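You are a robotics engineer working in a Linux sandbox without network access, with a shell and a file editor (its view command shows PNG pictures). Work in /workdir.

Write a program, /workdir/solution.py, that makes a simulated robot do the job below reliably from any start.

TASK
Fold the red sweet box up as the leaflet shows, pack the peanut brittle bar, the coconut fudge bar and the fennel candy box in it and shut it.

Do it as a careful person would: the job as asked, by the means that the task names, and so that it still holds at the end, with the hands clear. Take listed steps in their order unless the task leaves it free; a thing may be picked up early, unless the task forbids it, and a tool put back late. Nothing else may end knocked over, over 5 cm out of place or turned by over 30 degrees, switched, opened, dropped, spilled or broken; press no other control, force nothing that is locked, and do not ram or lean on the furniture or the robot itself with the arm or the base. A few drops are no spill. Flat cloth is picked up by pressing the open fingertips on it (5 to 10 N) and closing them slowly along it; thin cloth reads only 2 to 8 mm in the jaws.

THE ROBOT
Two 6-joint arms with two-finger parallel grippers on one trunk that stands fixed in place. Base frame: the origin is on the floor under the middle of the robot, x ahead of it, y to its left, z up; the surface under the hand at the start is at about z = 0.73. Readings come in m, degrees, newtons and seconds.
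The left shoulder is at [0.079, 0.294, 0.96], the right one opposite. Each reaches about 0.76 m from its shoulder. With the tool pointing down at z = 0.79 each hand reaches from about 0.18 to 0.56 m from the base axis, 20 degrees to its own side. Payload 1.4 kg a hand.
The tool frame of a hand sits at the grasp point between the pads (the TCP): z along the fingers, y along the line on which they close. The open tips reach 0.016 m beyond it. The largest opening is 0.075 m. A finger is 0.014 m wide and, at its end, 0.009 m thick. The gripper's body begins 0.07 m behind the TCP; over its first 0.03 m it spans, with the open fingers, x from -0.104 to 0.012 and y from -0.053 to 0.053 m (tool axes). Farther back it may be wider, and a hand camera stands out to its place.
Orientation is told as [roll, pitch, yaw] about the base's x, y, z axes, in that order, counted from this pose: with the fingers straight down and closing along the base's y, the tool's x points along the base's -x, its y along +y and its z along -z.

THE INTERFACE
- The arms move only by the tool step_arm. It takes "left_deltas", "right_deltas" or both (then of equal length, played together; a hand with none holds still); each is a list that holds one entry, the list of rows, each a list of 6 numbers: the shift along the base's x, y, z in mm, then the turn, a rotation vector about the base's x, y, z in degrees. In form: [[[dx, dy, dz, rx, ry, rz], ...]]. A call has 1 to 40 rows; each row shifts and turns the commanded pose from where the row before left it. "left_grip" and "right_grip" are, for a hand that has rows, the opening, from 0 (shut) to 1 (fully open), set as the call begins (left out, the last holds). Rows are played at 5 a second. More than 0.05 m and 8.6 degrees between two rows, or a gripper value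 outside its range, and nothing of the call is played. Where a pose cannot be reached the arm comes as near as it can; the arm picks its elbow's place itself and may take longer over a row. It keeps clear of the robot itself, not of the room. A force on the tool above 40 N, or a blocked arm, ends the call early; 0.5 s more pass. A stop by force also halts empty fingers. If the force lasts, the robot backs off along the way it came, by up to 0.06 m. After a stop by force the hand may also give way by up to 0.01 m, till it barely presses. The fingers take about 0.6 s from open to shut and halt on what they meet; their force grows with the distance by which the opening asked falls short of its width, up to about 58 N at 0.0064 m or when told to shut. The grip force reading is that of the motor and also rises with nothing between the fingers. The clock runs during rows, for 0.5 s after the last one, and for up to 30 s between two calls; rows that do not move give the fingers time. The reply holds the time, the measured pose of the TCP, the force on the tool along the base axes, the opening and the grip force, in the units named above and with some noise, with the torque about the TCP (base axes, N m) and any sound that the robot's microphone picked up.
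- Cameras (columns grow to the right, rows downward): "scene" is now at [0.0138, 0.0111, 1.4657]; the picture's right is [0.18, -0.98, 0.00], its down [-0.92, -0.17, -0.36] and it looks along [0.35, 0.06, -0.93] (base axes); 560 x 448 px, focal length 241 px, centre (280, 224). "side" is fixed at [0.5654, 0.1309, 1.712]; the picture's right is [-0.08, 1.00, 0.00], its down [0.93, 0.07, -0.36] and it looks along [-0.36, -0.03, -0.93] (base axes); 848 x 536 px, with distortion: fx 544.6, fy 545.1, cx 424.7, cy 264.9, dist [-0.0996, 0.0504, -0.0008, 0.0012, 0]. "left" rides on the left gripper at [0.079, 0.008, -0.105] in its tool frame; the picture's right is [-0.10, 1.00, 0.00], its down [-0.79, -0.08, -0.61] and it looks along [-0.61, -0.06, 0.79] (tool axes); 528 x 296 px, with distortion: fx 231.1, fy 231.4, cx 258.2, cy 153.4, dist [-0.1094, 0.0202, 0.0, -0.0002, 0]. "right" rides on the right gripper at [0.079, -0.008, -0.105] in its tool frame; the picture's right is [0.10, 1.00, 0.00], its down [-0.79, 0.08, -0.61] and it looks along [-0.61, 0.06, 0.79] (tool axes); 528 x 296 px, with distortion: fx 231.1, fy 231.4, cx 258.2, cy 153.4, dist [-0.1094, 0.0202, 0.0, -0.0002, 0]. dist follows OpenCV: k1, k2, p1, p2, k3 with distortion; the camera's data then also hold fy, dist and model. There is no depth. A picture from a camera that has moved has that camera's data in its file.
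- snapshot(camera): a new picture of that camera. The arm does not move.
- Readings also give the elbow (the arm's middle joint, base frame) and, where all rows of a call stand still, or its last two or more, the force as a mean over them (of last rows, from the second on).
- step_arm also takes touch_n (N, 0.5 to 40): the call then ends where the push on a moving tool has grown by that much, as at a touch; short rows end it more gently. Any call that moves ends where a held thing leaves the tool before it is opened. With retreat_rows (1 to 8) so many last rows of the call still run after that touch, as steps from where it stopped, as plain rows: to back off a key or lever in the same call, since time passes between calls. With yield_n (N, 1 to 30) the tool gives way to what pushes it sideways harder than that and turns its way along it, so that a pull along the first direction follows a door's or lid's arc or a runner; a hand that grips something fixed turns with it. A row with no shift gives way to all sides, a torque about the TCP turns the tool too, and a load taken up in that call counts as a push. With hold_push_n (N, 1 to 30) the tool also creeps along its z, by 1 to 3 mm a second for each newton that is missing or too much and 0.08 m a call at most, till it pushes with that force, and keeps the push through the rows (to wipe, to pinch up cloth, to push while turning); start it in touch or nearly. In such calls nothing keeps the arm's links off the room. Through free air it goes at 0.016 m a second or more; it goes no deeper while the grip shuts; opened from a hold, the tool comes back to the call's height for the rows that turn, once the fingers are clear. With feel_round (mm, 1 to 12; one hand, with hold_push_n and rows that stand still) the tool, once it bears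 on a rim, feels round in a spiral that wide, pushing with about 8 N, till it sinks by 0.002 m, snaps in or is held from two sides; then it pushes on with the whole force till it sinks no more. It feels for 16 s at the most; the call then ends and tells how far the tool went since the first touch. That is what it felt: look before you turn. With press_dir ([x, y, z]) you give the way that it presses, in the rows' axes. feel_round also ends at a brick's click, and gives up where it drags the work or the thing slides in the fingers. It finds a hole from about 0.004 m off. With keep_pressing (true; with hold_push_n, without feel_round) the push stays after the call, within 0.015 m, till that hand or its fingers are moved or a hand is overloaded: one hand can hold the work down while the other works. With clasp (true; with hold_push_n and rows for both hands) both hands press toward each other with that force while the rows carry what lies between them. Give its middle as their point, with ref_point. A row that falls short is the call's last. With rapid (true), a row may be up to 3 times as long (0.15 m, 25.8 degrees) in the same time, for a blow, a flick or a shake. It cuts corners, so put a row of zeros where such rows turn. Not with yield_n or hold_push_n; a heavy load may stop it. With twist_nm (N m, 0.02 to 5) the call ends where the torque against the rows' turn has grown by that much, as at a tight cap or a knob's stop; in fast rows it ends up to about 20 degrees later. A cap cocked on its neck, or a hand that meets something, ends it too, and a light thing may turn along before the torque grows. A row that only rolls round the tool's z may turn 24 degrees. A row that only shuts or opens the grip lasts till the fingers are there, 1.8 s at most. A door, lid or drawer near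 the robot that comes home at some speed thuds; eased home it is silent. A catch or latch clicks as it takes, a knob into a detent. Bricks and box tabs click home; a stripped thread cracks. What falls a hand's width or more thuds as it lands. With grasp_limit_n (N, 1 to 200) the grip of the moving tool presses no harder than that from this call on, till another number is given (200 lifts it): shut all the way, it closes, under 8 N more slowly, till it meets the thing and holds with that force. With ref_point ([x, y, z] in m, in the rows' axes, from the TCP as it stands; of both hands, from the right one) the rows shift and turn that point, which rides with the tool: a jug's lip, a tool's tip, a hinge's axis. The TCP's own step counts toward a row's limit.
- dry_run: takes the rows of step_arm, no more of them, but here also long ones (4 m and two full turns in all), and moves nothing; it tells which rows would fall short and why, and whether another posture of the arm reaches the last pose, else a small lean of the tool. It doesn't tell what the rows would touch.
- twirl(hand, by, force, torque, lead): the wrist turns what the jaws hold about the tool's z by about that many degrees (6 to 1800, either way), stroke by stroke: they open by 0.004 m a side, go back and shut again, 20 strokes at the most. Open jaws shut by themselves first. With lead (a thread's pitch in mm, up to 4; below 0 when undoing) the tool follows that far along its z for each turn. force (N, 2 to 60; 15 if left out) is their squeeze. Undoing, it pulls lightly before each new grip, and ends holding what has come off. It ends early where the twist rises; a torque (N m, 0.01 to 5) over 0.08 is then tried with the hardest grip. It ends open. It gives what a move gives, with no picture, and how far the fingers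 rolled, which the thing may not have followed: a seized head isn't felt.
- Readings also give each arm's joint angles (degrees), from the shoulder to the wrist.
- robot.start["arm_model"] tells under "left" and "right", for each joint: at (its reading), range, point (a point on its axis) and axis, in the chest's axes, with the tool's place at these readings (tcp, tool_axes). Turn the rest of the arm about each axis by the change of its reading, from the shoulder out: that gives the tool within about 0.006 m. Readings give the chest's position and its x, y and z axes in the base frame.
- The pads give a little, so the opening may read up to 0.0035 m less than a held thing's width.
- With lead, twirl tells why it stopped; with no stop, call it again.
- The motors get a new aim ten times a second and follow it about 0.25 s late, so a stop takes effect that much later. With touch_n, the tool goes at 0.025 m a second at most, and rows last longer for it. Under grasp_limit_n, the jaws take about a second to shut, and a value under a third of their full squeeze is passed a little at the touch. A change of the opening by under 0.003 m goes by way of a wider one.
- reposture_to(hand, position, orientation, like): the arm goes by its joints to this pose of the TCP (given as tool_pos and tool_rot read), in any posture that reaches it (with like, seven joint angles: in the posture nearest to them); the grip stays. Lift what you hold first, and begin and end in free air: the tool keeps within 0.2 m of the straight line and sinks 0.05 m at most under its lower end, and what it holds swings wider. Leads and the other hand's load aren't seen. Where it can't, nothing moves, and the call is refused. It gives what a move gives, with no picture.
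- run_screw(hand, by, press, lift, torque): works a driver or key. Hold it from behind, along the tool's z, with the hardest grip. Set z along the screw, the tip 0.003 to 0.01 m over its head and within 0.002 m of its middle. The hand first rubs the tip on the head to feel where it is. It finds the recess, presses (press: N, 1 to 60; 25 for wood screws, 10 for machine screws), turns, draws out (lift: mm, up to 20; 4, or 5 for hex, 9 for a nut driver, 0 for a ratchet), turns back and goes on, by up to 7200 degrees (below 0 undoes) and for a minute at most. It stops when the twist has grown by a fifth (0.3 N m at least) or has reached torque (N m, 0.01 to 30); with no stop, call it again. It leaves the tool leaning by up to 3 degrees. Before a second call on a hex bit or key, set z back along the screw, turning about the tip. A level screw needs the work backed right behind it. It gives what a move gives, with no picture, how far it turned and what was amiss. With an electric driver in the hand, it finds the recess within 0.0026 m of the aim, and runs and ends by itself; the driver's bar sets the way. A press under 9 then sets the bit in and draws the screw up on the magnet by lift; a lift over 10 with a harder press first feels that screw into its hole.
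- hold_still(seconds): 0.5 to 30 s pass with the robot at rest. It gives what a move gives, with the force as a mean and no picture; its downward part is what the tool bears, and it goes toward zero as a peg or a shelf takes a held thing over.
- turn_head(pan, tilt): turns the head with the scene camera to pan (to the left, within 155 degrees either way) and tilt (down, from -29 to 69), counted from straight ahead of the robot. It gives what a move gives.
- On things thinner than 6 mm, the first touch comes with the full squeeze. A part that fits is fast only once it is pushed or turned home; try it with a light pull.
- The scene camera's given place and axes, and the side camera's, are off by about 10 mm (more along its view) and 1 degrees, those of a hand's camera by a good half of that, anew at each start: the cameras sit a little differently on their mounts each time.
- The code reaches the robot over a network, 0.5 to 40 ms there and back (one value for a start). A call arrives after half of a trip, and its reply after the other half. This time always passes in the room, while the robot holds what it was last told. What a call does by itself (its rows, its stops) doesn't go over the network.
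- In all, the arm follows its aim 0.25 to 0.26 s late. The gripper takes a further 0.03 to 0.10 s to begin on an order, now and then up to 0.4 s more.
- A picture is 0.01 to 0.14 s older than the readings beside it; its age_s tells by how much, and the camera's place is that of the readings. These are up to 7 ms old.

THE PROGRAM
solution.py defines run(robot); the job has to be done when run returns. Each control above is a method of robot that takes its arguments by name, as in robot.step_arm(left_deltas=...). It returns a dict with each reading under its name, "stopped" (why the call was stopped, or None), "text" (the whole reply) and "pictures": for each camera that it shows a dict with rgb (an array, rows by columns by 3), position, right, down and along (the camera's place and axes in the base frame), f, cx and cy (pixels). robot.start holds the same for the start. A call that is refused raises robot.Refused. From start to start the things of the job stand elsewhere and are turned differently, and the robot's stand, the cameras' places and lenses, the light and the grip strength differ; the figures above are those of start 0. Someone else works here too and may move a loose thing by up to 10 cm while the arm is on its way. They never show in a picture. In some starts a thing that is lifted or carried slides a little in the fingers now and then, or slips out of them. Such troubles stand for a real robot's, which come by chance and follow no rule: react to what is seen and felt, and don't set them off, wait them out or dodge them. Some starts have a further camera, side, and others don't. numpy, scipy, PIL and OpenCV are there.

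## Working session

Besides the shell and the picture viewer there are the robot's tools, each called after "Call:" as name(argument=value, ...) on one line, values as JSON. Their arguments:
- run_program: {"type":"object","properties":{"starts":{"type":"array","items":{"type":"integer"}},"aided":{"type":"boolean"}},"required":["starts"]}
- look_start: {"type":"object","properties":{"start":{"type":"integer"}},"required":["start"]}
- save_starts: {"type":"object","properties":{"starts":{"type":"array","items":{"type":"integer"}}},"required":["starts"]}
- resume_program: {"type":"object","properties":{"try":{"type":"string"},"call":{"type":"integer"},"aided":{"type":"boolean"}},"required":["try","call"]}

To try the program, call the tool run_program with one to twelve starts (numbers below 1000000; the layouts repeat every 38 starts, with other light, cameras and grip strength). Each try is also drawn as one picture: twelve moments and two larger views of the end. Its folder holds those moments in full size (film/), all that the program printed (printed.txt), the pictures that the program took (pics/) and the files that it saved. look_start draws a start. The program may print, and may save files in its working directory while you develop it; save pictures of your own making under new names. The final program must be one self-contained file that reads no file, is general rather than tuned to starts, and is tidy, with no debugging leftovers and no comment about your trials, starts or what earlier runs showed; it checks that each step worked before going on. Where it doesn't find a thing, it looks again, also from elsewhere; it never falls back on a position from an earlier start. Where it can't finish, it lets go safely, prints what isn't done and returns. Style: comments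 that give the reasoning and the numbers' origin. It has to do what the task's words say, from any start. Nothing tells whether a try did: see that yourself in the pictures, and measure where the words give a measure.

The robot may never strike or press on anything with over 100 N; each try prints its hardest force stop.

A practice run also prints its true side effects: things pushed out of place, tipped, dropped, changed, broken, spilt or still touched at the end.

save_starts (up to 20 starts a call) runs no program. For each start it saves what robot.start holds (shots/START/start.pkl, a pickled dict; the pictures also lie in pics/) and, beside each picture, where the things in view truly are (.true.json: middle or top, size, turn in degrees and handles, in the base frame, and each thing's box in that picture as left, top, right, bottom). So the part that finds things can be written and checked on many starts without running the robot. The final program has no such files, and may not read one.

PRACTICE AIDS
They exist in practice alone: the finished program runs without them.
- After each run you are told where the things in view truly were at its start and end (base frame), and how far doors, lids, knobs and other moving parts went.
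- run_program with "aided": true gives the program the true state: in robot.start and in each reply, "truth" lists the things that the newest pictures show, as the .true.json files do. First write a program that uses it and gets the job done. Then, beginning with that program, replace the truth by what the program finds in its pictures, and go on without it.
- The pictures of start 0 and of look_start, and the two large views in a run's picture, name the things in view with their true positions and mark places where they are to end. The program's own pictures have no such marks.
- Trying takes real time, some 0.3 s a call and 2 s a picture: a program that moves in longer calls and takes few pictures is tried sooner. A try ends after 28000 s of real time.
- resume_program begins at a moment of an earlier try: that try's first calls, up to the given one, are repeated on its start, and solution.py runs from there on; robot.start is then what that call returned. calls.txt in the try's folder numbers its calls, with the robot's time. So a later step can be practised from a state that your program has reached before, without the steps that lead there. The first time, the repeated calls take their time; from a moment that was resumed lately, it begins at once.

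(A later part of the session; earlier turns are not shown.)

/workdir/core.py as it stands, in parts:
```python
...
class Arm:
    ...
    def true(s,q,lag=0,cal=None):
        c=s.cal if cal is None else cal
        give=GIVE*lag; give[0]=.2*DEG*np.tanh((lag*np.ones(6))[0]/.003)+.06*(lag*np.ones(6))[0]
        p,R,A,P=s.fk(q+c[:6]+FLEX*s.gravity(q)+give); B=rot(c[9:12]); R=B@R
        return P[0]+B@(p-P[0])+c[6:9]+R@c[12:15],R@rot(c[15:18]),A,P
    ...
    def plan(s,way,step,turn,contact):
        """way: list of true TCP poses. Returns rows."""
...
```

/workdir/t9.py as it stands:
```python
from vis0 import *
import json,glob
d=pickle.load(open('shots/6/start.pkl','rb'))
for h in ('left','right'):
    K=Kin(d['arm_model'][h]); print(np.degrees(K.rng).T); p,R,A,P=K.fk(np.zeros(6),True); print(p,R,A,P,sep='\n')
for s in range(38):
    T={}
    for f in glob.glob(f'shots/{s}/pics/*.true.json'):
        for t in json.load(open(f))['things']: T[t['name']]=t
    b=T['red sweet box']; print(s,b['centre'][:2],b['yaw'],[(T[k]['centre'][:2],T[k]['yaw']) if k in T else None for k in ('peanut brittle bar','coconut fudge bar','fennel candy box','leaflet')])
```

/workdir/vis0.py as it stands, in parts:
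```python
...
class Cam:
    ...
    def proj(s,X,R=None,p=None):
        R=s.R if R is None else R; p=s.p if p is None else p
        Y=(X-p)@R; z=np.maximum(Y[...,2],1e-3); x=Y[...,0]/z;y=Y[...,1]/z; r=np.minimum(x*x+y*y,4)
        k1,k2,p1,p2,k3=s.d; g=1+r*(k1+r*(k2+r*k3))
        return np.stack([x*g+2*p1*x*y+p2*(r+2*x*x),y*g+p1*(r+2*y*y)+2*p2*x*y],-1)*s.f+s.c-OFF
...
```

```bash
cd /workdir && cat solution.py && cat t2.py && cat t7.py && cat t8.py && python3 t9.py
```

```text
import sys; sys.path.insert(0,'/workdir')
from core import *
def run(robot):
    b=Bot(robot,'/workdir/runs/018_start3/state14.pkl')
    pb,Rb=b.box()
    def T(P,R,pt): R=Rb@R; return pb+Rb@np.array(P)*MM-R@np.array(pt)*MM,R
    D=rz(90)@DOWN   # tool y along box -x, gusset towards +y
    A=(0,-37.5,16); B=(0,37.5+5,16); r=b.arm['right']; Y=-85
    E=ry(12)@D
    def sh(t): print(t,b.clock,b.truth['right front ear']['now'],end=' | ')
    b.go(right=[T((138,Y,3),E,A)]+[T((90+50*np.cos(a*DEG),Y,55*np.sin(a*DEG)-6-.2*a),E,A) for a in (20,35,50)],step=.005,contact=True)
    def arc(a,r=38): return T((91.4+r*np.cos(a*DEG),Y,2+r*np.sin(a*DEG)+max(0,a-90)*.02),E,A)
    last=55
    for a,hold in ((90,0),(90,0),(90,3),(90,10),(90,30),(135,0),(135,0),(135,10),(135,30),(185,0),(185,10),(200,10)):
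        b.go(right=[arc(t) for t in np.arange(last,a+1,15)]+[arc(a)],step=.02,contact=True); sh('max')
        if hold: b.take(robot.hold_still(seconds=hold)); b.n+=1; sh('held')
        last=a*.4-10; b.go(right=[arc(t) for t in np.arange(a,last,-20)]+[arc(last)],step=.02,contact=True); sh('rest')
        b.take(robot.hold_still(seconds=5)); b.n+=1; sh('later'); print()
    b.save()
    # back with the other finger
    for x in (100,110,120,135):
        b.go(right=T((x,Y,38),E,(0,37.5,16)),step=.02,contact=True); sh('back')
        b.go(right=T((60,Y,38),E,(0,37.5,16)),step=.02,contact=True); sh('rest'); print()
from vis0 import *
import glob,json
# right half outline, from the tuck flap's middle to the front wall's middle
V=np.array([(60,297.3),(69,294.8),(75.8,288),(78.3,279),(78.3,240),(83.5,238.5),(83.5,231.5),(138.5,212.5),(138.5,175),(124,153.5),(108,137.5),(95,129.5),(84,127),
 (90,122.5),(123,119.5),(145.3,106),(145.3,65.5),(142,62.8),(90,62.8),(93.3,60.3),(159.7,60.3),(159.7,56),(228.5,54),(228.5,-54),(159.7,-56),(159.7,-60.3),(93.3,-60.3),
 (90,-62.8),(142,-62.8),(145.3,-65.5),(145.3,-106),(123,-119.5),(90,-123),(11,-124)],float)
skip={18,19,17,25,26,27,12,4,20,24,5}
def samples(V):
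    P=[];N=[];I=[];W=[]
    for sx in (1,-1):
        U=V*(sx,1)
        segs=[(U[i],U[i+1],i) for i in range(len(U)-1) if i not in skip]+[(U[0]*(0,1),U[0],-1)]
        for a,b,i in segs:
            L=np.linalg.norm(b-a); n=max(1,int(L/4)); 
            for t in (np.arange(n)+.5)/n:
                p=a+(b-a)*t
                if i==22 and 15<abs(p[1])<46: continue
                if L>15 and min(t,1-t)*L<2: continue
                P.append(p);d=(b-a)/L;N.append(sx*np.array([-d[1],d[0]]));I.append(i)
    P=np.array(P)/1000;return np.c_[P,np.full(len(P),.003)],np.c_[N,np.zeros(len(P))],np.array(I)
def red(rgb):
    a=rgb.astype(np.float32); return a[...,0]-1.1*a[...,1]
def measure(c,F,R,p,P,N,rng):
    u=c.proj(P,R,p); T=np.c_[N[:,1],-N[:,0],N[:,2]]; t=c.proj(P+T*1e-3,R,p)-u; n=np.c_[-t[:,1],t[:,0]]; n/=np.linalg.norm(n,axis=1)[:,None]+1e-9
    n*=np.sign(((c.proj(P+N*1e-3,R,p)-u)*n).sum(1))[:,None]
    s=np.arange(-rng-3,rng+3.01,.5); q=u[:,None]+n[:,None]*s[None,:,None]
    pr=cv2.remap(F,q[...,0].astype(np.float32),q[...,1].astype(np.float32),cv2.INTER_LINEAR,borderMode=cv2.BORDER_REPLICATE)
    G=cv2.remap(c.rgb[...,1].astype(np.float32),q[...,0].astype(np.float32),q[...,1].astype(np.float32),cv2.INTER_LINEAR)
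    g=(pr[:,4:-8]-pr[:,8:-4]); ss=s[6:-6]
    a=pr[:,:-12]; b=pr[:,12:]
    sc=np.where((a>15)&(b<0.25*a)&(G[:,12:]>0.8*G[:,:-12]),g/np.maximum(a,15),0)*np.exp(-(ss/rng)**2/2)
    k=sc.argmax(1); i=np.arange(len(k)); kk=np.clip(k,1,len(ss)-2)
    y0,y1,y2=g[i,kk-1],g[i,kk],g[i,kk+1]; off=np.clip(.5*(y0-y2)/np.minimum(y0-2*y1+y2,-1e-6),-1,1)
    m=u+n*(ss[kk]+.5*off)[:,None]
    ok=(sc[i,k]>0.2)&(m[:,0]>4)&(m[:,0]<c.w-5)&(m[:,1]>4)&(m[:,1]<c.h-5)&(((P-p)@R)[:,2]>.02)
    return m,n,ok
def fit(c,R,p,P,N,rngs=(25,20,12,8,4,2,2)):
    F=red(c.rgb)
    for rng in rngs:
        m,n,ok=measure(c,F,R,p,P,N,rng)
        f=lambda x:np.r_[((c.proj(P[ok],R@rv(x[:3]),p+x[3:])-m[ok])*n[ok]).sum(1),x[:3]*rng*3,x[3:]*rng*10]
        r=least_squares(f,np.zeros(6),loss='cauchy',f_scale=max(.4,rng/5),x_scale=.01); R=R@rv(r.x[:3]);p=p+r.x[3:]
    return R,p,ok.sum(),np.median(np.abs(r.fun))
if __name__=='__main__':
    P,N,I=samples(V); out=[]
    for f in sorted(glob.glob('runs/004_start6/shot*_right.pkl'))[:13]+['runs/004_start6/shot037_left.pkl']:
        s=pickle.load(open(f,'rb')); c=Cam(s['pic']); Rb,pb=boxT(s['truth']['red sweet box'])
        R,p,n,e=fit(c,Rb.T@c.R,Rb.T@(c.p-pb),P,N); print(f[-17:],n,round(e,2),np.round((Rb@p+pb-c.p)*1000,1),np.round(np.degrees(lg(Rb@R@c.R.T)),1)); out.append((c,R,p))
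    for s in (1,3,4,5,6,9,10,11,16,22,23):
        c=Cam(pickle.load(open(f'shots/{s}/start.pkl','rb'))['pictures']['scene']); Rb,pb=boxT([t for t in json.load(open(f'shots/{s}/pics/000_scene.true.json'))['things'] if t['name']=='red sweet box'][0])
        R,p,n,e=fit(c,Rb.T@c.R,Rb.T@(c.p-pb),P,N); print(s,n,round(e,2),np.round((Rb@p+pb-c.p)*1000,1),np.round(np.degrees(lg(Rb@R@c.R.T)),1)); out.append((c,R,p))
    pickle.dump(out,open('v/fits.pkl','wb'))
    acc=[]
    for c,R,p in out:
        xs=np.arange(0,240,.25)/1000; ys=np.arange(305,-135,-.25)/1000
        for sx in (1,-1):
            X=np.stack([*np.meshgrid(xs*sx,ys),np.full((len(ys),len(xs)),.003)],-1); uv=c.proj(X,R,p).astype(np.float32)
            im=cv2.remap(c.rgb,uv[...,0],uv[...,1],cv2.INTER_CUBIC).astype(np.float32)
            res=(c.f[0]/np.linalg.norm(X-p,axis=2)/1000)*(p[2]/np.linalg.norm(X-p,axis=2))**.5
            w=cv2.erode((im.max(2)>55).astype(np.uint8),np.ones((3,3)))*.999+.001
            w=w*res**4*(im.max(2)>0)
            acc=[acc[0]+im*w[...,None],acc[1]+w] if acc else [im*w[...,None],w]
    im=np.clip(acc[0]/(acc[1][...,None]+1e-9)*1.7,0,255).astype(np.uint8); np.save('v/avg.npy',im)
    for v in V: cv2.circle(im,(int(v[0]*4),int((305-v[1])*4)),2,(255,255,0),-1)
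    cv2.imwrite('v/a.png',im[...,::-1])
from t2 import *
def mount0(h):
    s=1 if h=='right' else -1
    a=np.array([-.6095,s*.0595,.7905]); r=np.array([s*.0975,.9952,0]); a/=np.linalg.norm(a); r-=a*(a@r); r/=np.linalg.norm(r)
    return np.c_[r,np.cross(a,r),a],np.array([.079,-s*.008,-.1047])
OUT=np.array([(3,2,15),(4,8.6,-14),(6,21,-42)],float); INN=np.array([(2,0,16),(-4,0,14),(-16,0,0),(-28,0,-13),(-50,0,-38)],float)
def fsamp(OUT,INN,w):
    P=[];T=[]
    for sy in (1,-1):
        for L,sg,ns in ((OUT,1,(12,14)),(INN,-1,(3,6,8,10))):
            L=(L/1000+(0,w/2,0))*(1,sy,1)
            for a,b,n in zip(L[:-1],L[1:],ns):
                for t in (np.arange(n)+.5)/n: P.append(a+(b-a)*t);T.append((b-a)/np.linalg.norm(b-a)*sg*sy)
        P.append((np.array([OUT[0,0],1,16])/1000+(0,w/2,0))*(1,sy,1)); T.append((0,1,0))
    return np.array(P),np.array(T,float)
def grad(c):
    a=np.sqrt(c.rgb.astype(np.float32)+4); a=cv2.GaussianBlur(a,(0,0),.8)
    return cv2.Sobel(a,-1,1,0,scale=.125),cv2.Sobel(a,-1,0,1,scale=.125)
def look(G,q,n):
    g=[cv2.remap(x,q[...,0].astype(np.float32),q[...,1].astype(np.float32),cv2.INTER_LINEAR) for x in G]
    d=g[0]*n[:,None,0,None]+g[1]*n[:,None,1,None]
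    return np.maximum(d,0).sum(-1)
def norm2(c,R,p,P,T):
    u=c.proj(P,R,p); t=c.proj(P+T*1e-3,R,p)-u; n=np.c_[t[:,1],-t[:,0]]; return u,n/np.linalg.norm(n,axis=1)[:,None]
def coarse(c,G,R,p,P,T):
    best=(0,p)
    for dz in np.arange(-.018,.0181,.003):
        p1=p+R[:,2]*dz; u,n=norm2(c,R,p1,P,T); Z=((P-p1)@R)[:,2]
        g=np.stack(np.meshgrid(*[np.arange(-.015,.0151,.001)]*2),-1).reshape(-1,2)
        sc=np.sqrt(look(G,u[:,None]-g[None]*c.f/Z[:,None,None],n)).mean(0)
        if sc.max()>best[0]: best=(sc.max(),p1+R[:,:2]@g[sc.argmax()])
    return best[1]
def meas(c,G,R,p,P,T,rng):
    u,n=norm2(c,R,p,P,T); s=np.arange(-rng,rng+.01,.25); g=look(G,u[:,None]+n[:,None]*s[None,:,None],n)
    w=np.maximum(g-.6*g.max(1,keepdims=True),0); k=g.argmax(1)
    w*=np.abs(s[None]-s[k][:,None])<2
    return u+n*((w*s).sum(1)/(w.sum(1)+1e-9))[:,None],n,(g.max(1)>.4)&(k>0)&(k<len(s)-1)
def solve(c,R0,p0,R,p,P,m,n,ok):
    f=lambda x:np.r_[((c.proj(P[ok],R0@rv(x[:3]),p0+x[3:])-m[ok])*n[ok]).sum(1),np.tile(np.r_[x[:3]/.008,x[3:]/.006]*.1,30)]
    r=least_squares(f,np.r_[lg(R0.T@R),p-p0],loss='cauchy',f_scale=.5,x_scale=.01); return R0@rv(r.x[:3]),p0+r.x[3:],np.median(np.abs(r.fun[:-180]))
if __name__=='__main__':
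    D=[]
    for s in range(38):
        d=pickle.load(open(f'shots/{s}/start.pkl','rb'))
        for h in ('left','right'):
            c=Cam(d['pictures'][h]); D.append(dict(c=c,G=grad(c),h=h,w=.075,R=mount0(h)[0],p=mount0(h)[1]))
    # start from hand-read pixels of one picture
    s=pickle.load(open('runs/004_start6/shot023_right.pkl','rb')); c=Cam(s['pic']); R,p=mount0('right'); p=p+(0,.004,0)
    ims=[]
    for it,rng in enumerate((6,5,4,3,3,2.5,2.5,2.5,2.5,2.5)):
        P,T=fsamp(OUT,INN,.075)
        for d in D:
            if it in (0,2): d['p']=coarse(d['c'],d['G'],*mount0(d['h']),P,T); d['R']=mount0(d['h'])[0]
            d['m']=meas(d['c'],d['G'],d['R'],d['p'],P,T,rng); d['R'],d['p'],d['e']=solve(d['c'],*mount0(d['h']),d['R'],d['p'],P,*d['m'])
        wm=np.mean([lg(d['R']@mount0(d['h'])[0].T) for d in D],0)*(0,1,0); Q=rv(-wm)
        mean=np.mean([Q@d['p']-mount0(d['h'])[1] for d in D],0)*(1,0,1)
        for d in D: d['R']=Q@d['R']; d['p']=Q@d['p']-mean
        dp=np.array([d['p']-mount0(d['h'])[1] for d in D])
        def unpack(x):
            A=np.r_[OUT,INN].copy(); A[:,:2]=x.reshape(-1,2); return A[:3],A[3:]
        x0=np.r_[OUT,INN][:,:2].ravel()
        def f(x):
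            P,_=fsamp(*unpack(x),.075)
            return np.concatenate([((d['c'].proj(P,d['R'],d['p'])-d['m'][0])*d['m'][1]).sum(1)[d['m'][2]] for d in D]+[(x-x0)*.3])
        OUT,INN=unpack(least_squares(f,x0,loss='soft_l1',f_scale=.5,max_nfev=12).x); print(np.degrees(wm))
        print(it,np.median([d['e'] for d in D]),max(d['e'] for d in D),mean*1000,dp.std(0)*1000,np.degrees(np.std([lg(mount0(d['h'])[0].T@d['R']) for d in D],0))); print(np.round(OUT,1).tolist(),np.round(INN,1).tolist())
    P,T=fsamp(OUT,INN,.075)
    for d in D[10:18]:
        im=cv2.resize(np.clip(d['c'].rgb*1.8,0,255).astype(np.uint8),None,fx=2,fy=2)
        for u in d['c'].proj(P,d['R'],d['p']): cv2.circle(im,tuple(int(v) for v in (u+.5)*2),1,(255,255,0),-1)
        ims.append(im[200:,150:900])
    cv2.imwrite('v/a.png',np.vstack([np.hstack(ims[i:i+2]) for i in range(0,8,2)])[...,::-1])
    print(np.round((D[12]['p']-mount0('left')[1])*1000,1),np.round((D[13]['p']-mount0('right')[1])*1000,1))
from t7 import *
OUT=np.array([(4.2,3.3,15),(6.4,6.8,-14),(6,19.1,-42)]); INN=np.array([(2,0.1,15.1),(-5.2,-.3,14),(-18.7,0,0),(-30.4,.8,-13),(-52.2,2.1,-38)])
def fit_mount(c,h,w=.075):
    P,T=fsamp(OUT,INN,w); k=T[:,1]!=1; P=P[k];T=T[k]; G=grad(c); R,p0=mount0(h); p=coarse(c,G,R,p0,P,T)
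    for rng in (4,3,2.5): R,p,e=solve(c,*mount0(h),R,p,P,*meas(c,G,R,p,P,T,rng))
    return R,p
def boxT2(tr):
    t=tr['red sweet box']; c=np.array(t['centre'][:2]); a=np.radians(t['yaw'])
    G={'back wall':(0,91.5),'front wall':(0,-91.4),'left inner wall':(-197.1,0),'right inner wall':(197.1,0),'left outer wall':(-126,0),'right outer wall':(126,0),'left wall top':(-161.8,0),'right wall top':(161.8,0),'red sweet box':(0,0),'lid':(0,181.3),'right front ear':(116.3,-90.1),'left front ear':(-116.3,-90.1),'right back ear':(116.3,90.1),'left back ear':(-116.3,90.1)}
    A=np.array([complex(*G[k])/1000 for k in G if k in tr and abs(tr[k].get('now',0))<2]);B=np.array([complex(*tr[k]['centre'][:2]) for k in G if k in tr and abs(tr[k].get('now',0))<2])
    z=((A-A.mean()).conj()*(B-B.mean())).sum(); z/=abs(z); c=B.mean()-z*A.mean()
    return rv([0,0,np.angle(z)]),np.array([c.real,c.imag,.73])
if __name__=='__main__':
    d=pickle.load(open('shots/6/start.pkl','rb')); P,N,I=samples(V)
    for h,fs in (('right',sorted(glob.glob('runs/004_start6/shot*_right.pkl'))[:13]+sorted(glob.glob('runs/006_start6/shot*_right.pkl'))),('left',['runs/004_start6/shot037_left.pkl','runs/007_start6/shot002_left.pkl']+sorted(glob.glob('runs/008_start6/shot*_left.pkl'))+['runs/005_start6/shot012_left.pkl'])):
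        K=Kin(d['arm_model'][h]); Rm,pm=fit_mount(Cam(d['pictures'][h]),h); print(pm-mount0(h)[1])
        for f in fs:
            s=pickle.load(open(f,'rb')); c=Cam(s['pic']); Rb,pb=boxT2(s['truth']); r=s['read']
            R,p,n,e=fit(c,Rb.T@c.R,Rb.T@(c.p-pb),P,N); Rt=Rb@R@Rm.T; pt=Rb@p+pb-Rt@pm
            q=np.radians(np.array(r[h+'_joint angles'])[[0,1,3,4,5,6]]); q=K.ik(np.array(r[h+'_tool_pos']),rpy(r[h+'_tool_rot']),q)[0]
            K.rng[3]*=1.2; q1=K.ik(pt,Rt,q)[0]; K.rng[3]/=1.2
            print(f[5:8],f[-13:-10],n,np.round(np.degrees(q)),'dq',np.round(np.degrees(q1-q),2),'dp',np.round((pt-r[h+'_tool_pos'])*1000,1),np.round(np.degrees(lg(Rt@rpy(r[h+'_tool_rot']).T)),1),'Fz',r[h+'_force'][2])
[[-148.  -88.    2.  -88.    2. -118.]
 [ 173.  118.  175.   88.  178.  118.]]
[0.0641 0.1337 1.543 ]
[[ 1.      0.0001  0.0001]
 [ 0.0001 -0.     -1.    ]
 [-0.0001  1.     -0.    ]]
[[ 0.      0.     -1.    ]
 [-0.0001  1.      0.    ]
 [-0.0001  1.      0.    ]
 [-0.0001  1.     -0.    ]
 [-1.     -0.0001  0.0001]
 [-0.0001  1.      0.0001]]
[[ 0.06    0.3     0.9191]
 [ 0.08    0.2999  0.96  ]
 [ 0.08    0.3     1.224 ]
 [ 0.02    0.3     1.469 ]
 [-0.0195  0.3001  1.543 ]
 [ 0.0201  0.2647  1.543 ]]
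[[-148.  -88.    2.  -88.    2. -118.]
 [ 173.  118.  175.   88.  178.  118.]]
[ 0.0639 -0.1337  1.543 ]
[[ 1.      0.0001 -0.0001]
 [ 0.0001  0.      1.    ]
 [ 0.0001 -1.      0.    ]]
[[ 0.      0.      1.    ]
 [-0.0001  1.      0.    ]
 [-0.0001  1.      0.    ]
 [-0.0001  1.      0.    ]
 [ 1.      0.0001  0.    ]
 [-0.0001  1.      0.    ]]
[[ 0.06   -0.3     0.9191]
 [ 0.08   -0.3     0.96  ]
 [ 0.0799 -0.3     1.224 ]
 [ 0.0199 -0.2999  1.469 ]
 [-0.0196 -0.3     1.543 ]
 [ 0.0199 -0.2647  1.543 ]]
0 [0.247, -0.122] -100.0 [([0.206, 0.163], -84.0), ([0.42, 0.113], -56.0), ([0.379, 0.225], -71.0), ([0.583, 0.267], -88.0)]
1 [0.456, -0.069] -76.0 [([0.261, 0.199], -105.0), ([0.339, 0.389], -101.0), ([0.439, 0.285], -140.0), None]
2 [0.505, -0.052] 159.0 [([0.349, 0.366], -34.0), ([0.272, 0.193], -114.0), ([0.436, 0.214], -57.0), None]
3 [0.414, -0.085] -94.0 [([0.222, 0.152], 72.0), ([0.377, 0.342], -89.0), ([0.375, 0.215], -135.0), None]
4 [0.403, -0.138] -89.0 [([0.308, 0.374], -29.0), ([0.289, 0.129], -121.0), ([0.478, 0.231], 145.0), ([0.653, 0.242], -88.0)]
5 [0.512, -0.105] 142.0 [([0.492, 0.216], -2.0), ([0.337, 0.238], -100.0), ([0.318, 0.126], 65.0), None]
6 [0.402, -0.125] -92.0 [([0.309, 0.16], -101.0), ([0.414, 0.204], -159.0), ([0.538, 0.208], 126.0), None]
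7 [0.343, -0.135] -91.0 [([0.203, 0.191], -147.0), ([0.346, 0.244], 168.0), ([0.417, 0.146], 170.0), None]
8 [0.321, -0.199] -71.0 [([0.262, 0.305], -120.0), ([0.265, 0.11], -81.0), ([0.393, 0.089], -32.0), ([0.632, 0.225], -93.0)]
9 [0.312, -0.024] -103.0 [([0.349, 0.37], -179.0), ([0.375, 0.249], 128.0), ([0.477, 0.155], 179.0), None]
10 [0.431, -0.156] -144.0 [([0.542, 0.28], 39.0), ([0.462, 0.151], 154.0), ([0.372, 0.057], -1.0), None]
11 [0.453, -0.064] -142.0 [([0.55, 0.183], -80.0), ([0.39, 0.297], 84.0), ([0.354, 0.189], 141.0), None]
12 [0.436, 0.049] -121.0 [([0.407, 0.45], 22.0), ([0.398, 0.278], 0.0), ([0.527, 0.331], 124.0), None]
13 [0.435, -0.162] -104.0 [([0.354, 0.42], 77.0), ([0.488, 0.166], 13.0), ([0.345, 0.15], 67.0), None]
14 [0.41, -0.115] -84.0 [([0.358, 0.211], 171.0), ([0.449, 0.366], 180.0), ([0.485, 0.216], 179.0), None]
15 [0.394, -0.178] -111.0 [([0.336, 0.118], -60.0), ([0.312, 0.346], -136.0), ([0.424, 0.242], 156.0), None]
16 [0.456, 0.156] -46.0 [([0.291, 0.381], -171.0), ([0.228, 0.497], 135.0), ([0.454, 0.404], -91.0), ([0.451, 0.634], -47.0)]
17 [0.245, -0.218] -114.0 [([0.264, 0.109], 169.0), ([0.261, 0.292], -45.0), ([0.369, 0.167], -100.0), ([0.594, 0.259], -91.0)]
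18 [0.356, -0.171] -120.0 [([0.268, 0.302], -105.0), ([0.267, 0.169], 51.0), ([0.382, 0.156], 67.0), ([0.57, 0.258], -96.0)]
19 [0.317, -0.093] -103.0 [([0.324, 0.267], 98.0), ([0.315, 0.374], 20.0), ([0.46, 0.127], 134.0), ([0.631, 0.262], -95.0)]
20 [0.444, -0.146] -87.0 [([0.378, 0.353], 159.0), ([0.24, 0.274], 48.0), ([0.28, 0.082], 91.0), ([0.639, 0.305], -90.0)]
21 [0.3, -0.134] -103.0 [([0.227, 0.296], -37.0), ([0.391, 0.133], 146.0), ([0.354, 0.319], 103.0), None]
22 [0.444, 0.16] -60.0 [([0.255, 0.281], 128.0), ([0.234, 0.476], 177.0), ([0.427, 0.433], -23.0), ([0.475, 0.637], -44.0)]
23 [0.423, -0.038] 140.0 [([0.302, 0.228], 75.0), ([0.418, 0.206], -140.0), ([0.541, 0.126], 113.0), None]
24 [0.355, -0.199] -99.0 [([0.247, 0.108], 180.0), ([0.408, 0.137], -114.0), ([0.3, 0.302], -102.0), None]
25 [0.342, -0.135] -98.0 [([0.292, 0.246], 41.0), ([0.424, 0.168], -54.0), ([0.529, 0.174], 152.0), ([0.689, 0.255], -90.0)]
26 [0.446, -0.172] -117.0 [([0.496, 0.246], 90.0), ([0.623, 0.054], -163.0), ([0.385, 0.083], 30.0), None]
27 [0.411, -0.138] -109.0 [([0.473, 0.325], -18.0), ([0.377, 0.281], -87.0), ([0.525, 0.228], -170.0), None]
28 [0.311, -0.212] 145.0 [([0.482, 0.038], 17.0), ([0.561, 0.132], 156.0), ([0.566, -0.027], 131.0), None]
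29 [0.422, -0.118] -94.0 [([0.376, 0.279], -89.0), ([0.517, 0.198], -96.0), ([0.589, 0.071], 132.0), None]
30 [0.321, -0.125] -105.0 [([0.39, 0.217], 142.0), ([0.514, 0.274], -136.0), ([0.498, 0.118], 114.0), None]
31 [0.321, -0.17] -142.0 [([0.554, -0.147], 176.0), ([0.441, 0.083], 27.0), ([0.644, 0.014], -79.0), None]
32 [0.33, -0.122] -118.0 [([0.329, 0.147], 38.0), ([0.455, 0.272], -111.0), ([0.442, 0.161], 31.0), None]
33 [0.365, -0.169] -90.0 [([0.238, 0.175], 135.0), ([0.355, 0.248], 115.0), ([0.454, 0.126], -75.0), None]
34 [0.357, -0.248] -130.0 [([0.554, 0.152], 41.0), ([0.472, 0.006], 157.0), ([0.643, 0.044], 167.0), None]
35 [0.249, -0.147] -88.0 [([0.268, 0.307], 127.0), ([0.386, 0.229], 60.0), ([0.346, 0.09], -142.0), None]
36 [0.453, -0.186] -111.0 [([0.4, 0.227], 3.0), ([0.508, 0.149], -158.0), ([0.574, 0.288], 82.0), None]
37 [0.399, -0.08] -84.0 [([0.466, 0.299], -151.0), ([0.385, 0.192], 8.0), ([0.536, 0.144], 111.0), None]
```

View /workdir/start0/pics/000_scene.png

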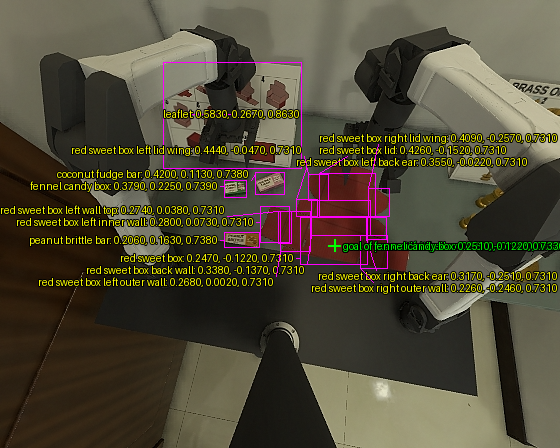

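```bash
cd /workdir && cat vis0.py mont.py geo.py; ls v runs runs/018_start3 runs/018_start3/film runs/019*; ls start0/pics
```

```text
import numpy as np, cv2, pickle
from scipy.optimize import least_squares
from scipy.ndimage import map_coordinates
from lib0 import *
class Cam:
    def __init__(s,p):
        s.rgb=p['rgb']; s.h,s.w=s.rgb.shape[:2]
        s.f=np.array([p['f'],p.get('fy',p['f'])]); s.c=np.array([p['cx'],p['cy']])
        s.d=np.array(p.get('dist',[0]*5),float)
        R=np.array([p['right'],p['down'],p['along']]).T; U,_,V=np.linalg.svd(R); s.R=U@V; s.p=np.array(p['position'],float)
    def proj(s,X,R=None,p=None):
        R=s.R if R is None else R; p=s.p if p is None else p
        Y=(X-p)@R; z=np.maximum(Y[...,2],1e-3); x=Y[...,0]/z;y=Y[...,1]/z; r=np.minimum(x*x+y*y,4)
        k1,k2,p1,p2,k3=s.d; g=1+r*(k1+r*(k2+r*k3))
        return np.stack([x*g+2*p1*x*y+p2*(r+2*x*x),y*g+p1*(r+2*y*y)+2*p2*x*y],-1)*s.f+s.c-OFF
OFF=0.5
def boxT(t):
    a=np.radians(t['yaw']); return np.array([[np.cos(a),-np.sin(a),0],[np.sin(a),np.cos(a),0],[0,0,1]]),np.array([*t['centre'][:2],0.73])
def rect(cam,R,p,sc=2.5,z=0.003,x0=-240,x1=240,y0=-135,y1=305):
    xs=np.arange(x0,x1,1/sc)/1000; ys=np.arange(y1,y0,-1/sc)/1000
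    X=np.stack([*np.meshgrid(xs,ys),np.full((len(ys),len(xs)),z)],-1)
    uv=cam.proj(X,R,p).astype(np.float32)
    return cv2.remap(cam.rgb,uv[...,0],uv[...,1],cv2.INTER_CUBIC)
import sys
from PIL import Image, ImageDraw
def mont(files,out,cols=3,scale=1.0,rot=False):
    ims=[Image.open(f).convert('RGB') for f in files]
    if rot: ims=[i.rotate(180) for i in ims]
    ims=[i.resize((int(i.width*scale),int(i.height*scale)),Image.LANCZOS) for i in ims]
    w=max(i.width for i in ims);h=max(i.height for i in ims)
    rows=(len(ims)+cols-1)//cols
    W=Image.new('RGB',(w*cols,h*rows))
    for k,i in enumerate(ims):
        ImageDraw.Draw(i).text((3,3),files[k].split('/')[-1],fill=(255,255,0))
        W.paste(i,((k%cols)*w,(k//cols)*h))
    W.save(out)
if __name__=='__main__':
    out,cols,scale,rot=sys.argv[1:5]
    mont(sys.argv[5:],out,int(cols),float(scale),rot=='1')
import json,numpy as np,collections
acc=collections.defaultdict(list)
for s in range(38):
    th={}
    for c in ['scene','side','left','right']:
        for t in json.load(open(f'shots/{s}/pics/000_{c}.true.json'))['things']: th[t['name']]=t
    b=th['red sweet box']; c=np.array(b['centre'][:2]); a=np.radians(b['yaw'])
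    if 'red sweet box lid' in th:
        d=np.array(th['red sweet box lid']['centre'][:2])-c; a=np.arctan2(d[1],d[0])-np.pi/2
    R=np.array([[np.cos(a),np.sin(a)],[-np.sin(a),np.cos(a)]])
    for n,t in th.items():
        if 'pivot' in t:
            h=t.get('handles',[[np.nan]*3])[0]
            acc[n].append(np.r_[R@(t['centre'][:2]-c),R@(t['pivot'][:2]-c),R@(h[:2]-c),t['pivot'][2],R@t['axis'][:2],t['shut_open'][0]/1000])
for n,v in sorted(acc.items()): print(f'{n[14:]:18s}',len(v),np.round(np.mean(v,0)*1000,1))
runs:
003_start0
004_start6
005_start6
006_start6
007_start6
008_start6
009_start14
009_start3
009_start6
010_start6
011_start6
012_start6
013_start6
014_start6
015_start3
016_start3
017_start3
018_start3
019_start3

runs/018_start3:
calls.txt
film
film.png
p014_side.png
p028_side.png
p037_side.png
pics
printed.txt
shot014_side.pkl
shot028_side.pkl
shot037_side.pkl
solution.py
state14.pkl
state37.pkl

runs/018_start3/film:
00_0s.png
01_7s.png
02_21s.png
03_29s.png
04_34s.png
05_47s.png
06_54s.png
07_71s.png
08_79s.png
09_88s.png
10_100s.png
11_100s.png

runs/019_start3:
calls.txt
film
film.png
pics
printed.txt
solution.py
state58.pkl

v:
a.png
avg.npy
b.png
cal.pkl
cal18.pkl
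fits.pkl
m0.png
m1.png
s0.png
s1.png
000_left.json
000_left.png
000_right.json
000_right.png
000_scene.json
000_scene.png
000_side.json
000_side.png
```

View /workdir/runs/018_start3/film.png

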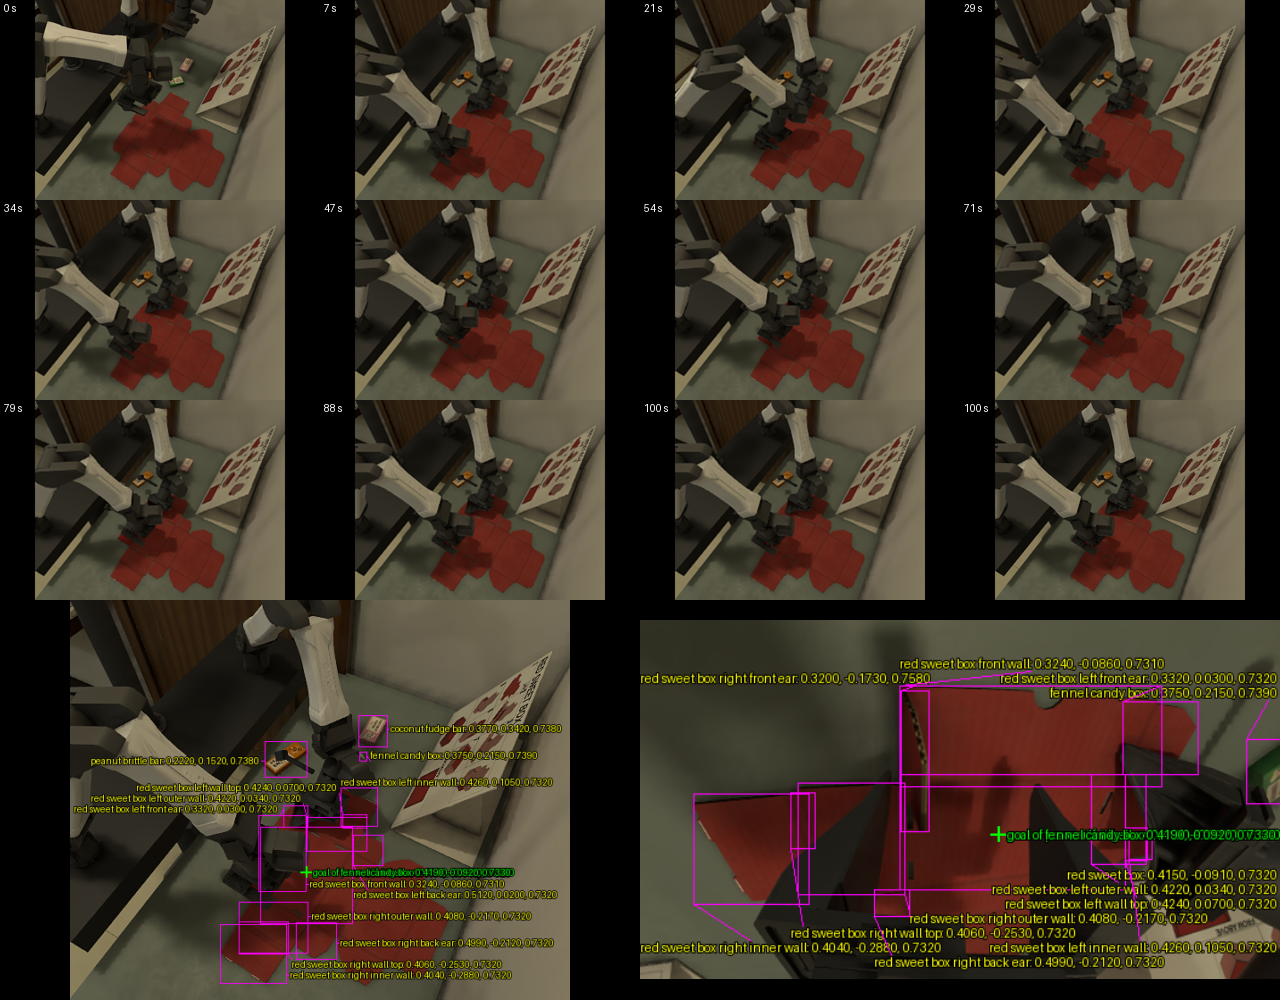

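```bash
cd /workdir && python3 geo.py; cat t15.py | head -60; python3 -c "
import json
for t in json.load(open('shots/3/pics/000_right.true.json'))['things'][:4]: print(t)
"
```

```text
back wall          36 [-0.0000e+00  9.1600e+01  0.0000e+00  5.9000e+01         nan         nan
  7.3100e+02  1.0011e+03  1.0000e-01  9.0000e+01]
front wall         36 [ 1.0000e-01 -9.1300e+01  0.0000e+00 -5.9000e+01         nan         nan
  7.3100e+02 -1.0007e+03 -1.0000e-01  9.0000e+01]
left back ear      32 [-1.1630e+02  9.0000e+01 -8.9900e+01  9.2200e+01 -1.3700e+02  8.6300e+01
  7.3100e+02 -1.0000e-01  1.0008e+03  9.0000e+01]
left front ear     32 [-116.1  -90.2  -89.8  -92.3 -136.8  -86.4  731.    -0.  1000.6   90. ]
left inner wall    28 [-1.9710e+02 -2.0000e-01 -1.6500e+02 -3.0000e-01 -2.2140e+02 -2.0000e-01
  7.3100e+02 -2.0000e-01  1.0007e+03  9.0000e+01]
left lid wing      8 [-106.1  182.   -82.   179.8 -130.   194.   731.     1.2 1001.2   90. ]
left outer wall    35 [-1.2600e+02  0.0000e+00 -9.3300e+01 -0.0000e+00         nan         nan
  7.3100e+02  1.0000e-01  1.0008e+03  9.0000e+01]
left wall top      33 [-1.6180e+02 -1.0000e-01 -1.5820e+02 -1.0000e-01         nan         nan
  7.3100e+02  2.0000e-01  1.0009e+03  9.0000e+01]
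lid                9 [ 0.0000e+00  1.8130e+02  2.0000e-01  1.2380e+02         nan         nan
  7.3100e+02  1.0015e+03 -6.0000e-01  9.0000e+01]
right back ear     29 [ 1.1620e+02  9.0200e+01  8.9900e+01  9.2200e+01  1.3690e+02  8.6200e+01
  7.3100e+02  3.0000e-01 -1.0009e+03  9.0000e+01]
right front ear    34 [ 1.1640e+02 -9.0100e+01  9.0000e+01 -9.2200e+01  1.3690e+02 -8.6100e+01
  7.3100e+02  3.0000e-01 -1.0006e+03  9.0000e+01]
right inner wall   14 [ 1.9710e+02  3.0000e-01  1.6510e+02  3.0000e-01  2.2140e+02  2.0000e-01
  7.3100e+02  2.1000e+00 -1.0009e+03  9.0000e+01]
right lid wing     8 [ 1.0630e+02  1.8170e+02  8.2000e+01  1.7970e+02  1.3010e+02  1.9360e+02
  7.3100e+02 -3.0000e-01 -1.0018e+03  9.0000e+01]
right outer wall   37 [ 1.2600e+02  1.0000e-01  9.3400e+01  1.0000e-01         nan         nan
  7.3100e+02  1.0000e-01 -1.0008e+03  9.0000e+01]
right wall top     33 [ 1.6190e+02  1.0000e-01  1.5840e+02  2.0000e-01         nan         nan
  7.3100e+02  3.0000e-01 -1.0007e+03  9.0000e+01]
tuck flap          4 [1.0000e-01 2.6730e+02 2.0000e-01 2.3850e+02 4.0000e-01 2.8840e+02
 7.3100e+02 1.0015e+03 1.8000e+00 9.0000e+01]
# calibration of the three starts with the core model
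import core
from t12 import *
out={}
for s in S:
    d=pickle.load(open(f"shots/{s['st']}/start.pkl",'rb')); a=core.Arm(s['h'],d)
    sd=np.r_[np.radians([.3,.4,.4,3,2,3]),.012,.004,.004,np.radians([.2,.3,.2]),.001,.001,.001,np.radians([.3,.3,.3])]; mu=np.zeros(18); mu[10]=np.radians(-.85); mu[12]=.00165
    def f(x):
        o=[]
        for q,l,p,R in zip(s['q'],s['lag'],s['pt'],s['Rt']):
            p1,R1,_,_=a.true(q,l,x); o.append(np.r_[(p1-p)*1000,lg(R1@R.T)*200])
        return np.r_[np.concatenate(o),(x-mu)/sd*.5]
    r=gn(f,18); e=r.fun[:-18].reshape(-1,6); print(s['st'],s['h'],np.median(np.abs(e),0),np.round(((r.x-mu)/sd),1))
    out[s['st'],s['h']]=r.x
pickle.dump(out,open('v/cal18.pkl','wb'))
{'name': 'red sweet box', 'centre': [0.414, -0.085, 0.731], 'size': [0.186, 0.118, 0.003], 'yaw': -94.0, 'tilt': 0, 'foot_top_z': [0.73, 0.733], 'box': [201, 69, 334, 158]}
{'name': 'peanut brittle bar', 'centre': [0.222, 0.152, 0.738], 'size': [0.105, 0.042, 0.016], 'yaw': 72.0, 'tilt': 0, 'foot_top_z': [0.73, 0.746], 'box': [427, -8, 518, 49]}
{'name': 'red sweet box inside', 'top': [0.418, -0.085, 0.733], 'size': [0.142, 0.091], 'yaw': -94.0}
{'name': 'coconut fudge bar', 'centre': [0.377, 0.342, 0.738], 'size': [0.09, 0.044, 0.017], 'yaw': -89.0, 'tilt': 0, 'foot_top_z': [0.73, 0.747], 'box': [477, 118, 537, 150]}
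```

```bash
cd /workdir
python3 mont.py v/m0.png 3 0.62 0 shots/3/pics/000_side.png shots/16/pics/000_side.png shots/31/pics/000_side.png shots/28/pics/000_side.png shots/0/pics/000_side.png shots/22/pics/000_side.png shots/34/pics/000_side.png shots/5/pics/000_side.png shots/12/pics/000_side.png
```

```text
(no output)
```

View /workdir/v/m0.png

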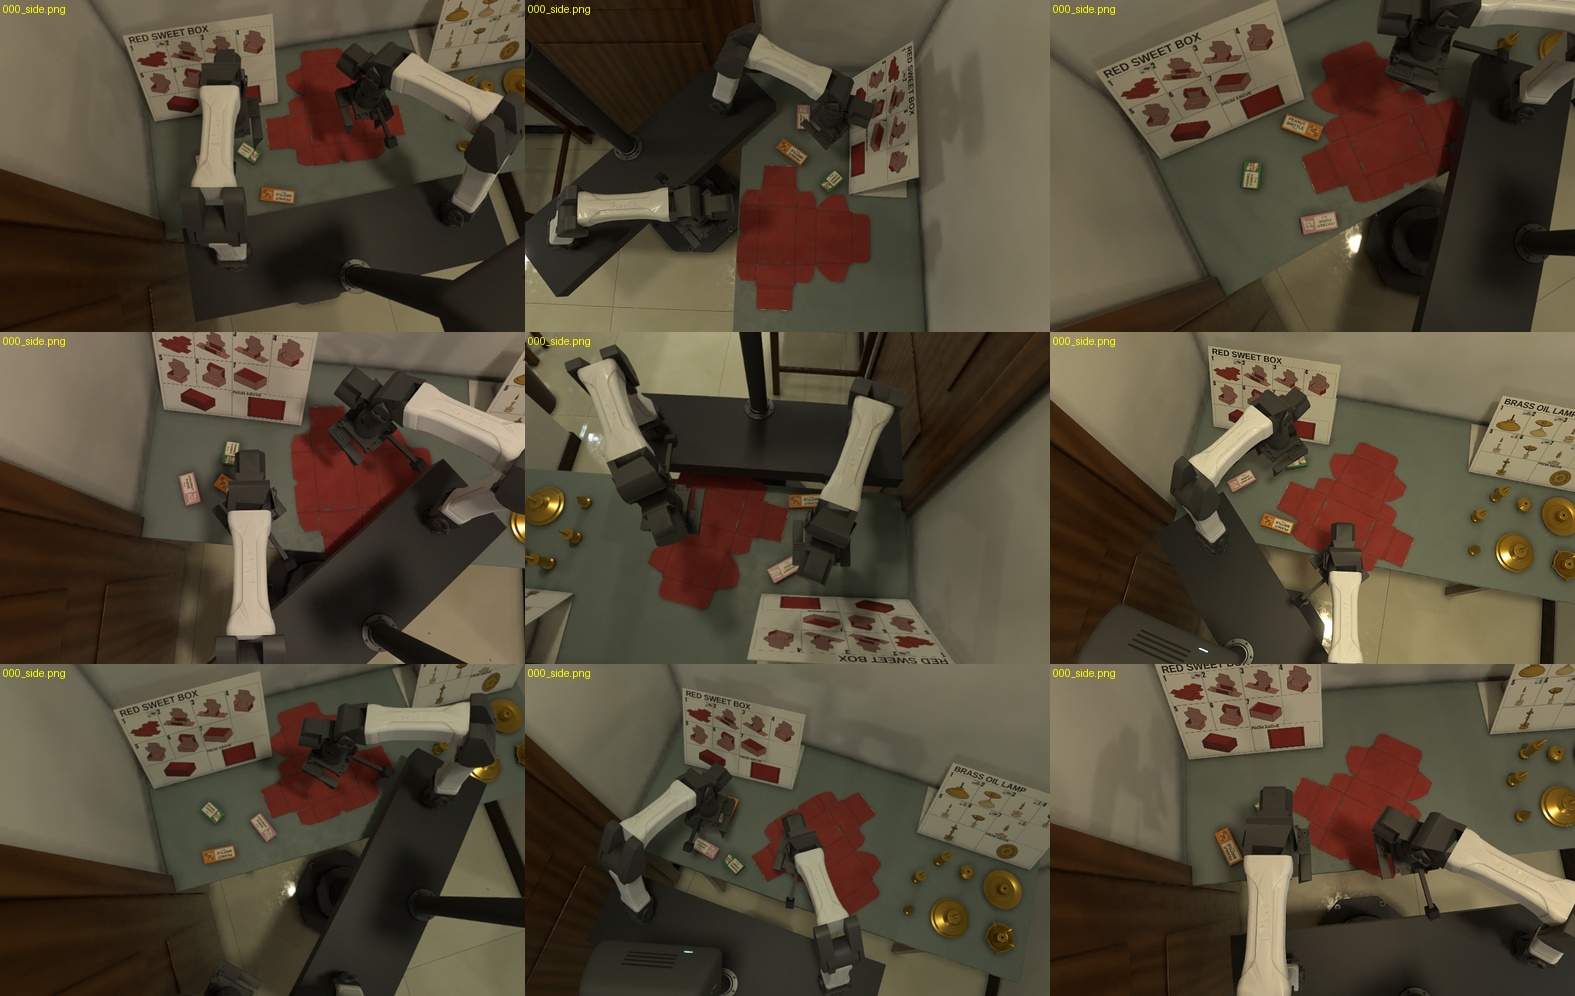

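```bash
cd /workdir && cat > t16.py <<'E'
from vis0 import *
import json
xs=np.arange(.85,0,-.004); ys=np.arange(.6,-.6,-.004)
X=np.stack([*np.meshgrid(xs,ys,indexing='ij'),np.full((len(xs),len(ys)),.73)],-1)
out=[]
for s in range(38):
    d=pickle.load(open(f'shots/{s}/start.pkl','rb')); best=np.zeros(X.shape,np.uint8); sc=np.full(X.shape[:2],-9.)
    for k,p in d['pictures'].items():
        c=Cam(p); uv=c.proj(X).astype(np.float32); im=cv2.remap(c.rgb,uv[...,0],uv[...,1],cv2.INTER_LINEAR); f=im.astype(float)+1
        Y=(X-c.p)@c.R; ok=(uv[...,0]>0)&(uv[...,0]<c.w-1)&(uv[...,1]>0)&(uv[...,1]<c.h-1)&(Y[...,2]>.5*np.linalg.norm(Y,axis=2))
        g=np.log(f[...,1]/f[...,0]); q=np.where((g>.02)&(f[...,1]>40),2,np.where(g<-.6,2.5,np.where(f[...,1]>60,1,0)))+{'side':.3,'scene':.2}.get(k,0); q=np.where(ok,q,-9)
        best[q>sc]=im[q>sc]; sc=np.maximum(sc,q)
    best=np.clip(best*1.5,0,255).astype(np.uint8)
    for y in (.3,-.3): cv2.circle(best,(int((.6-y)/.004),int((.85-.06)/.004)),120,(255,255,0),1)
    cv2.drawMarker(best,(150,int((.85-.36)/.004)),(0,255,255),0,8)
    cv2.putText(best,str(s),(3,14),0,.5,(255,255,255),1); out.append(best)
out+=[out[0]*0]*2
for j in range(2): cv2.imwrite(f'v/m{j}.png',np.vstack([np.hstack(out[i:i+5]) for i in range(j*20,j*20+20,5)])[...,::-1])
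E
python3 t16.py
```

```text
(no output)
```

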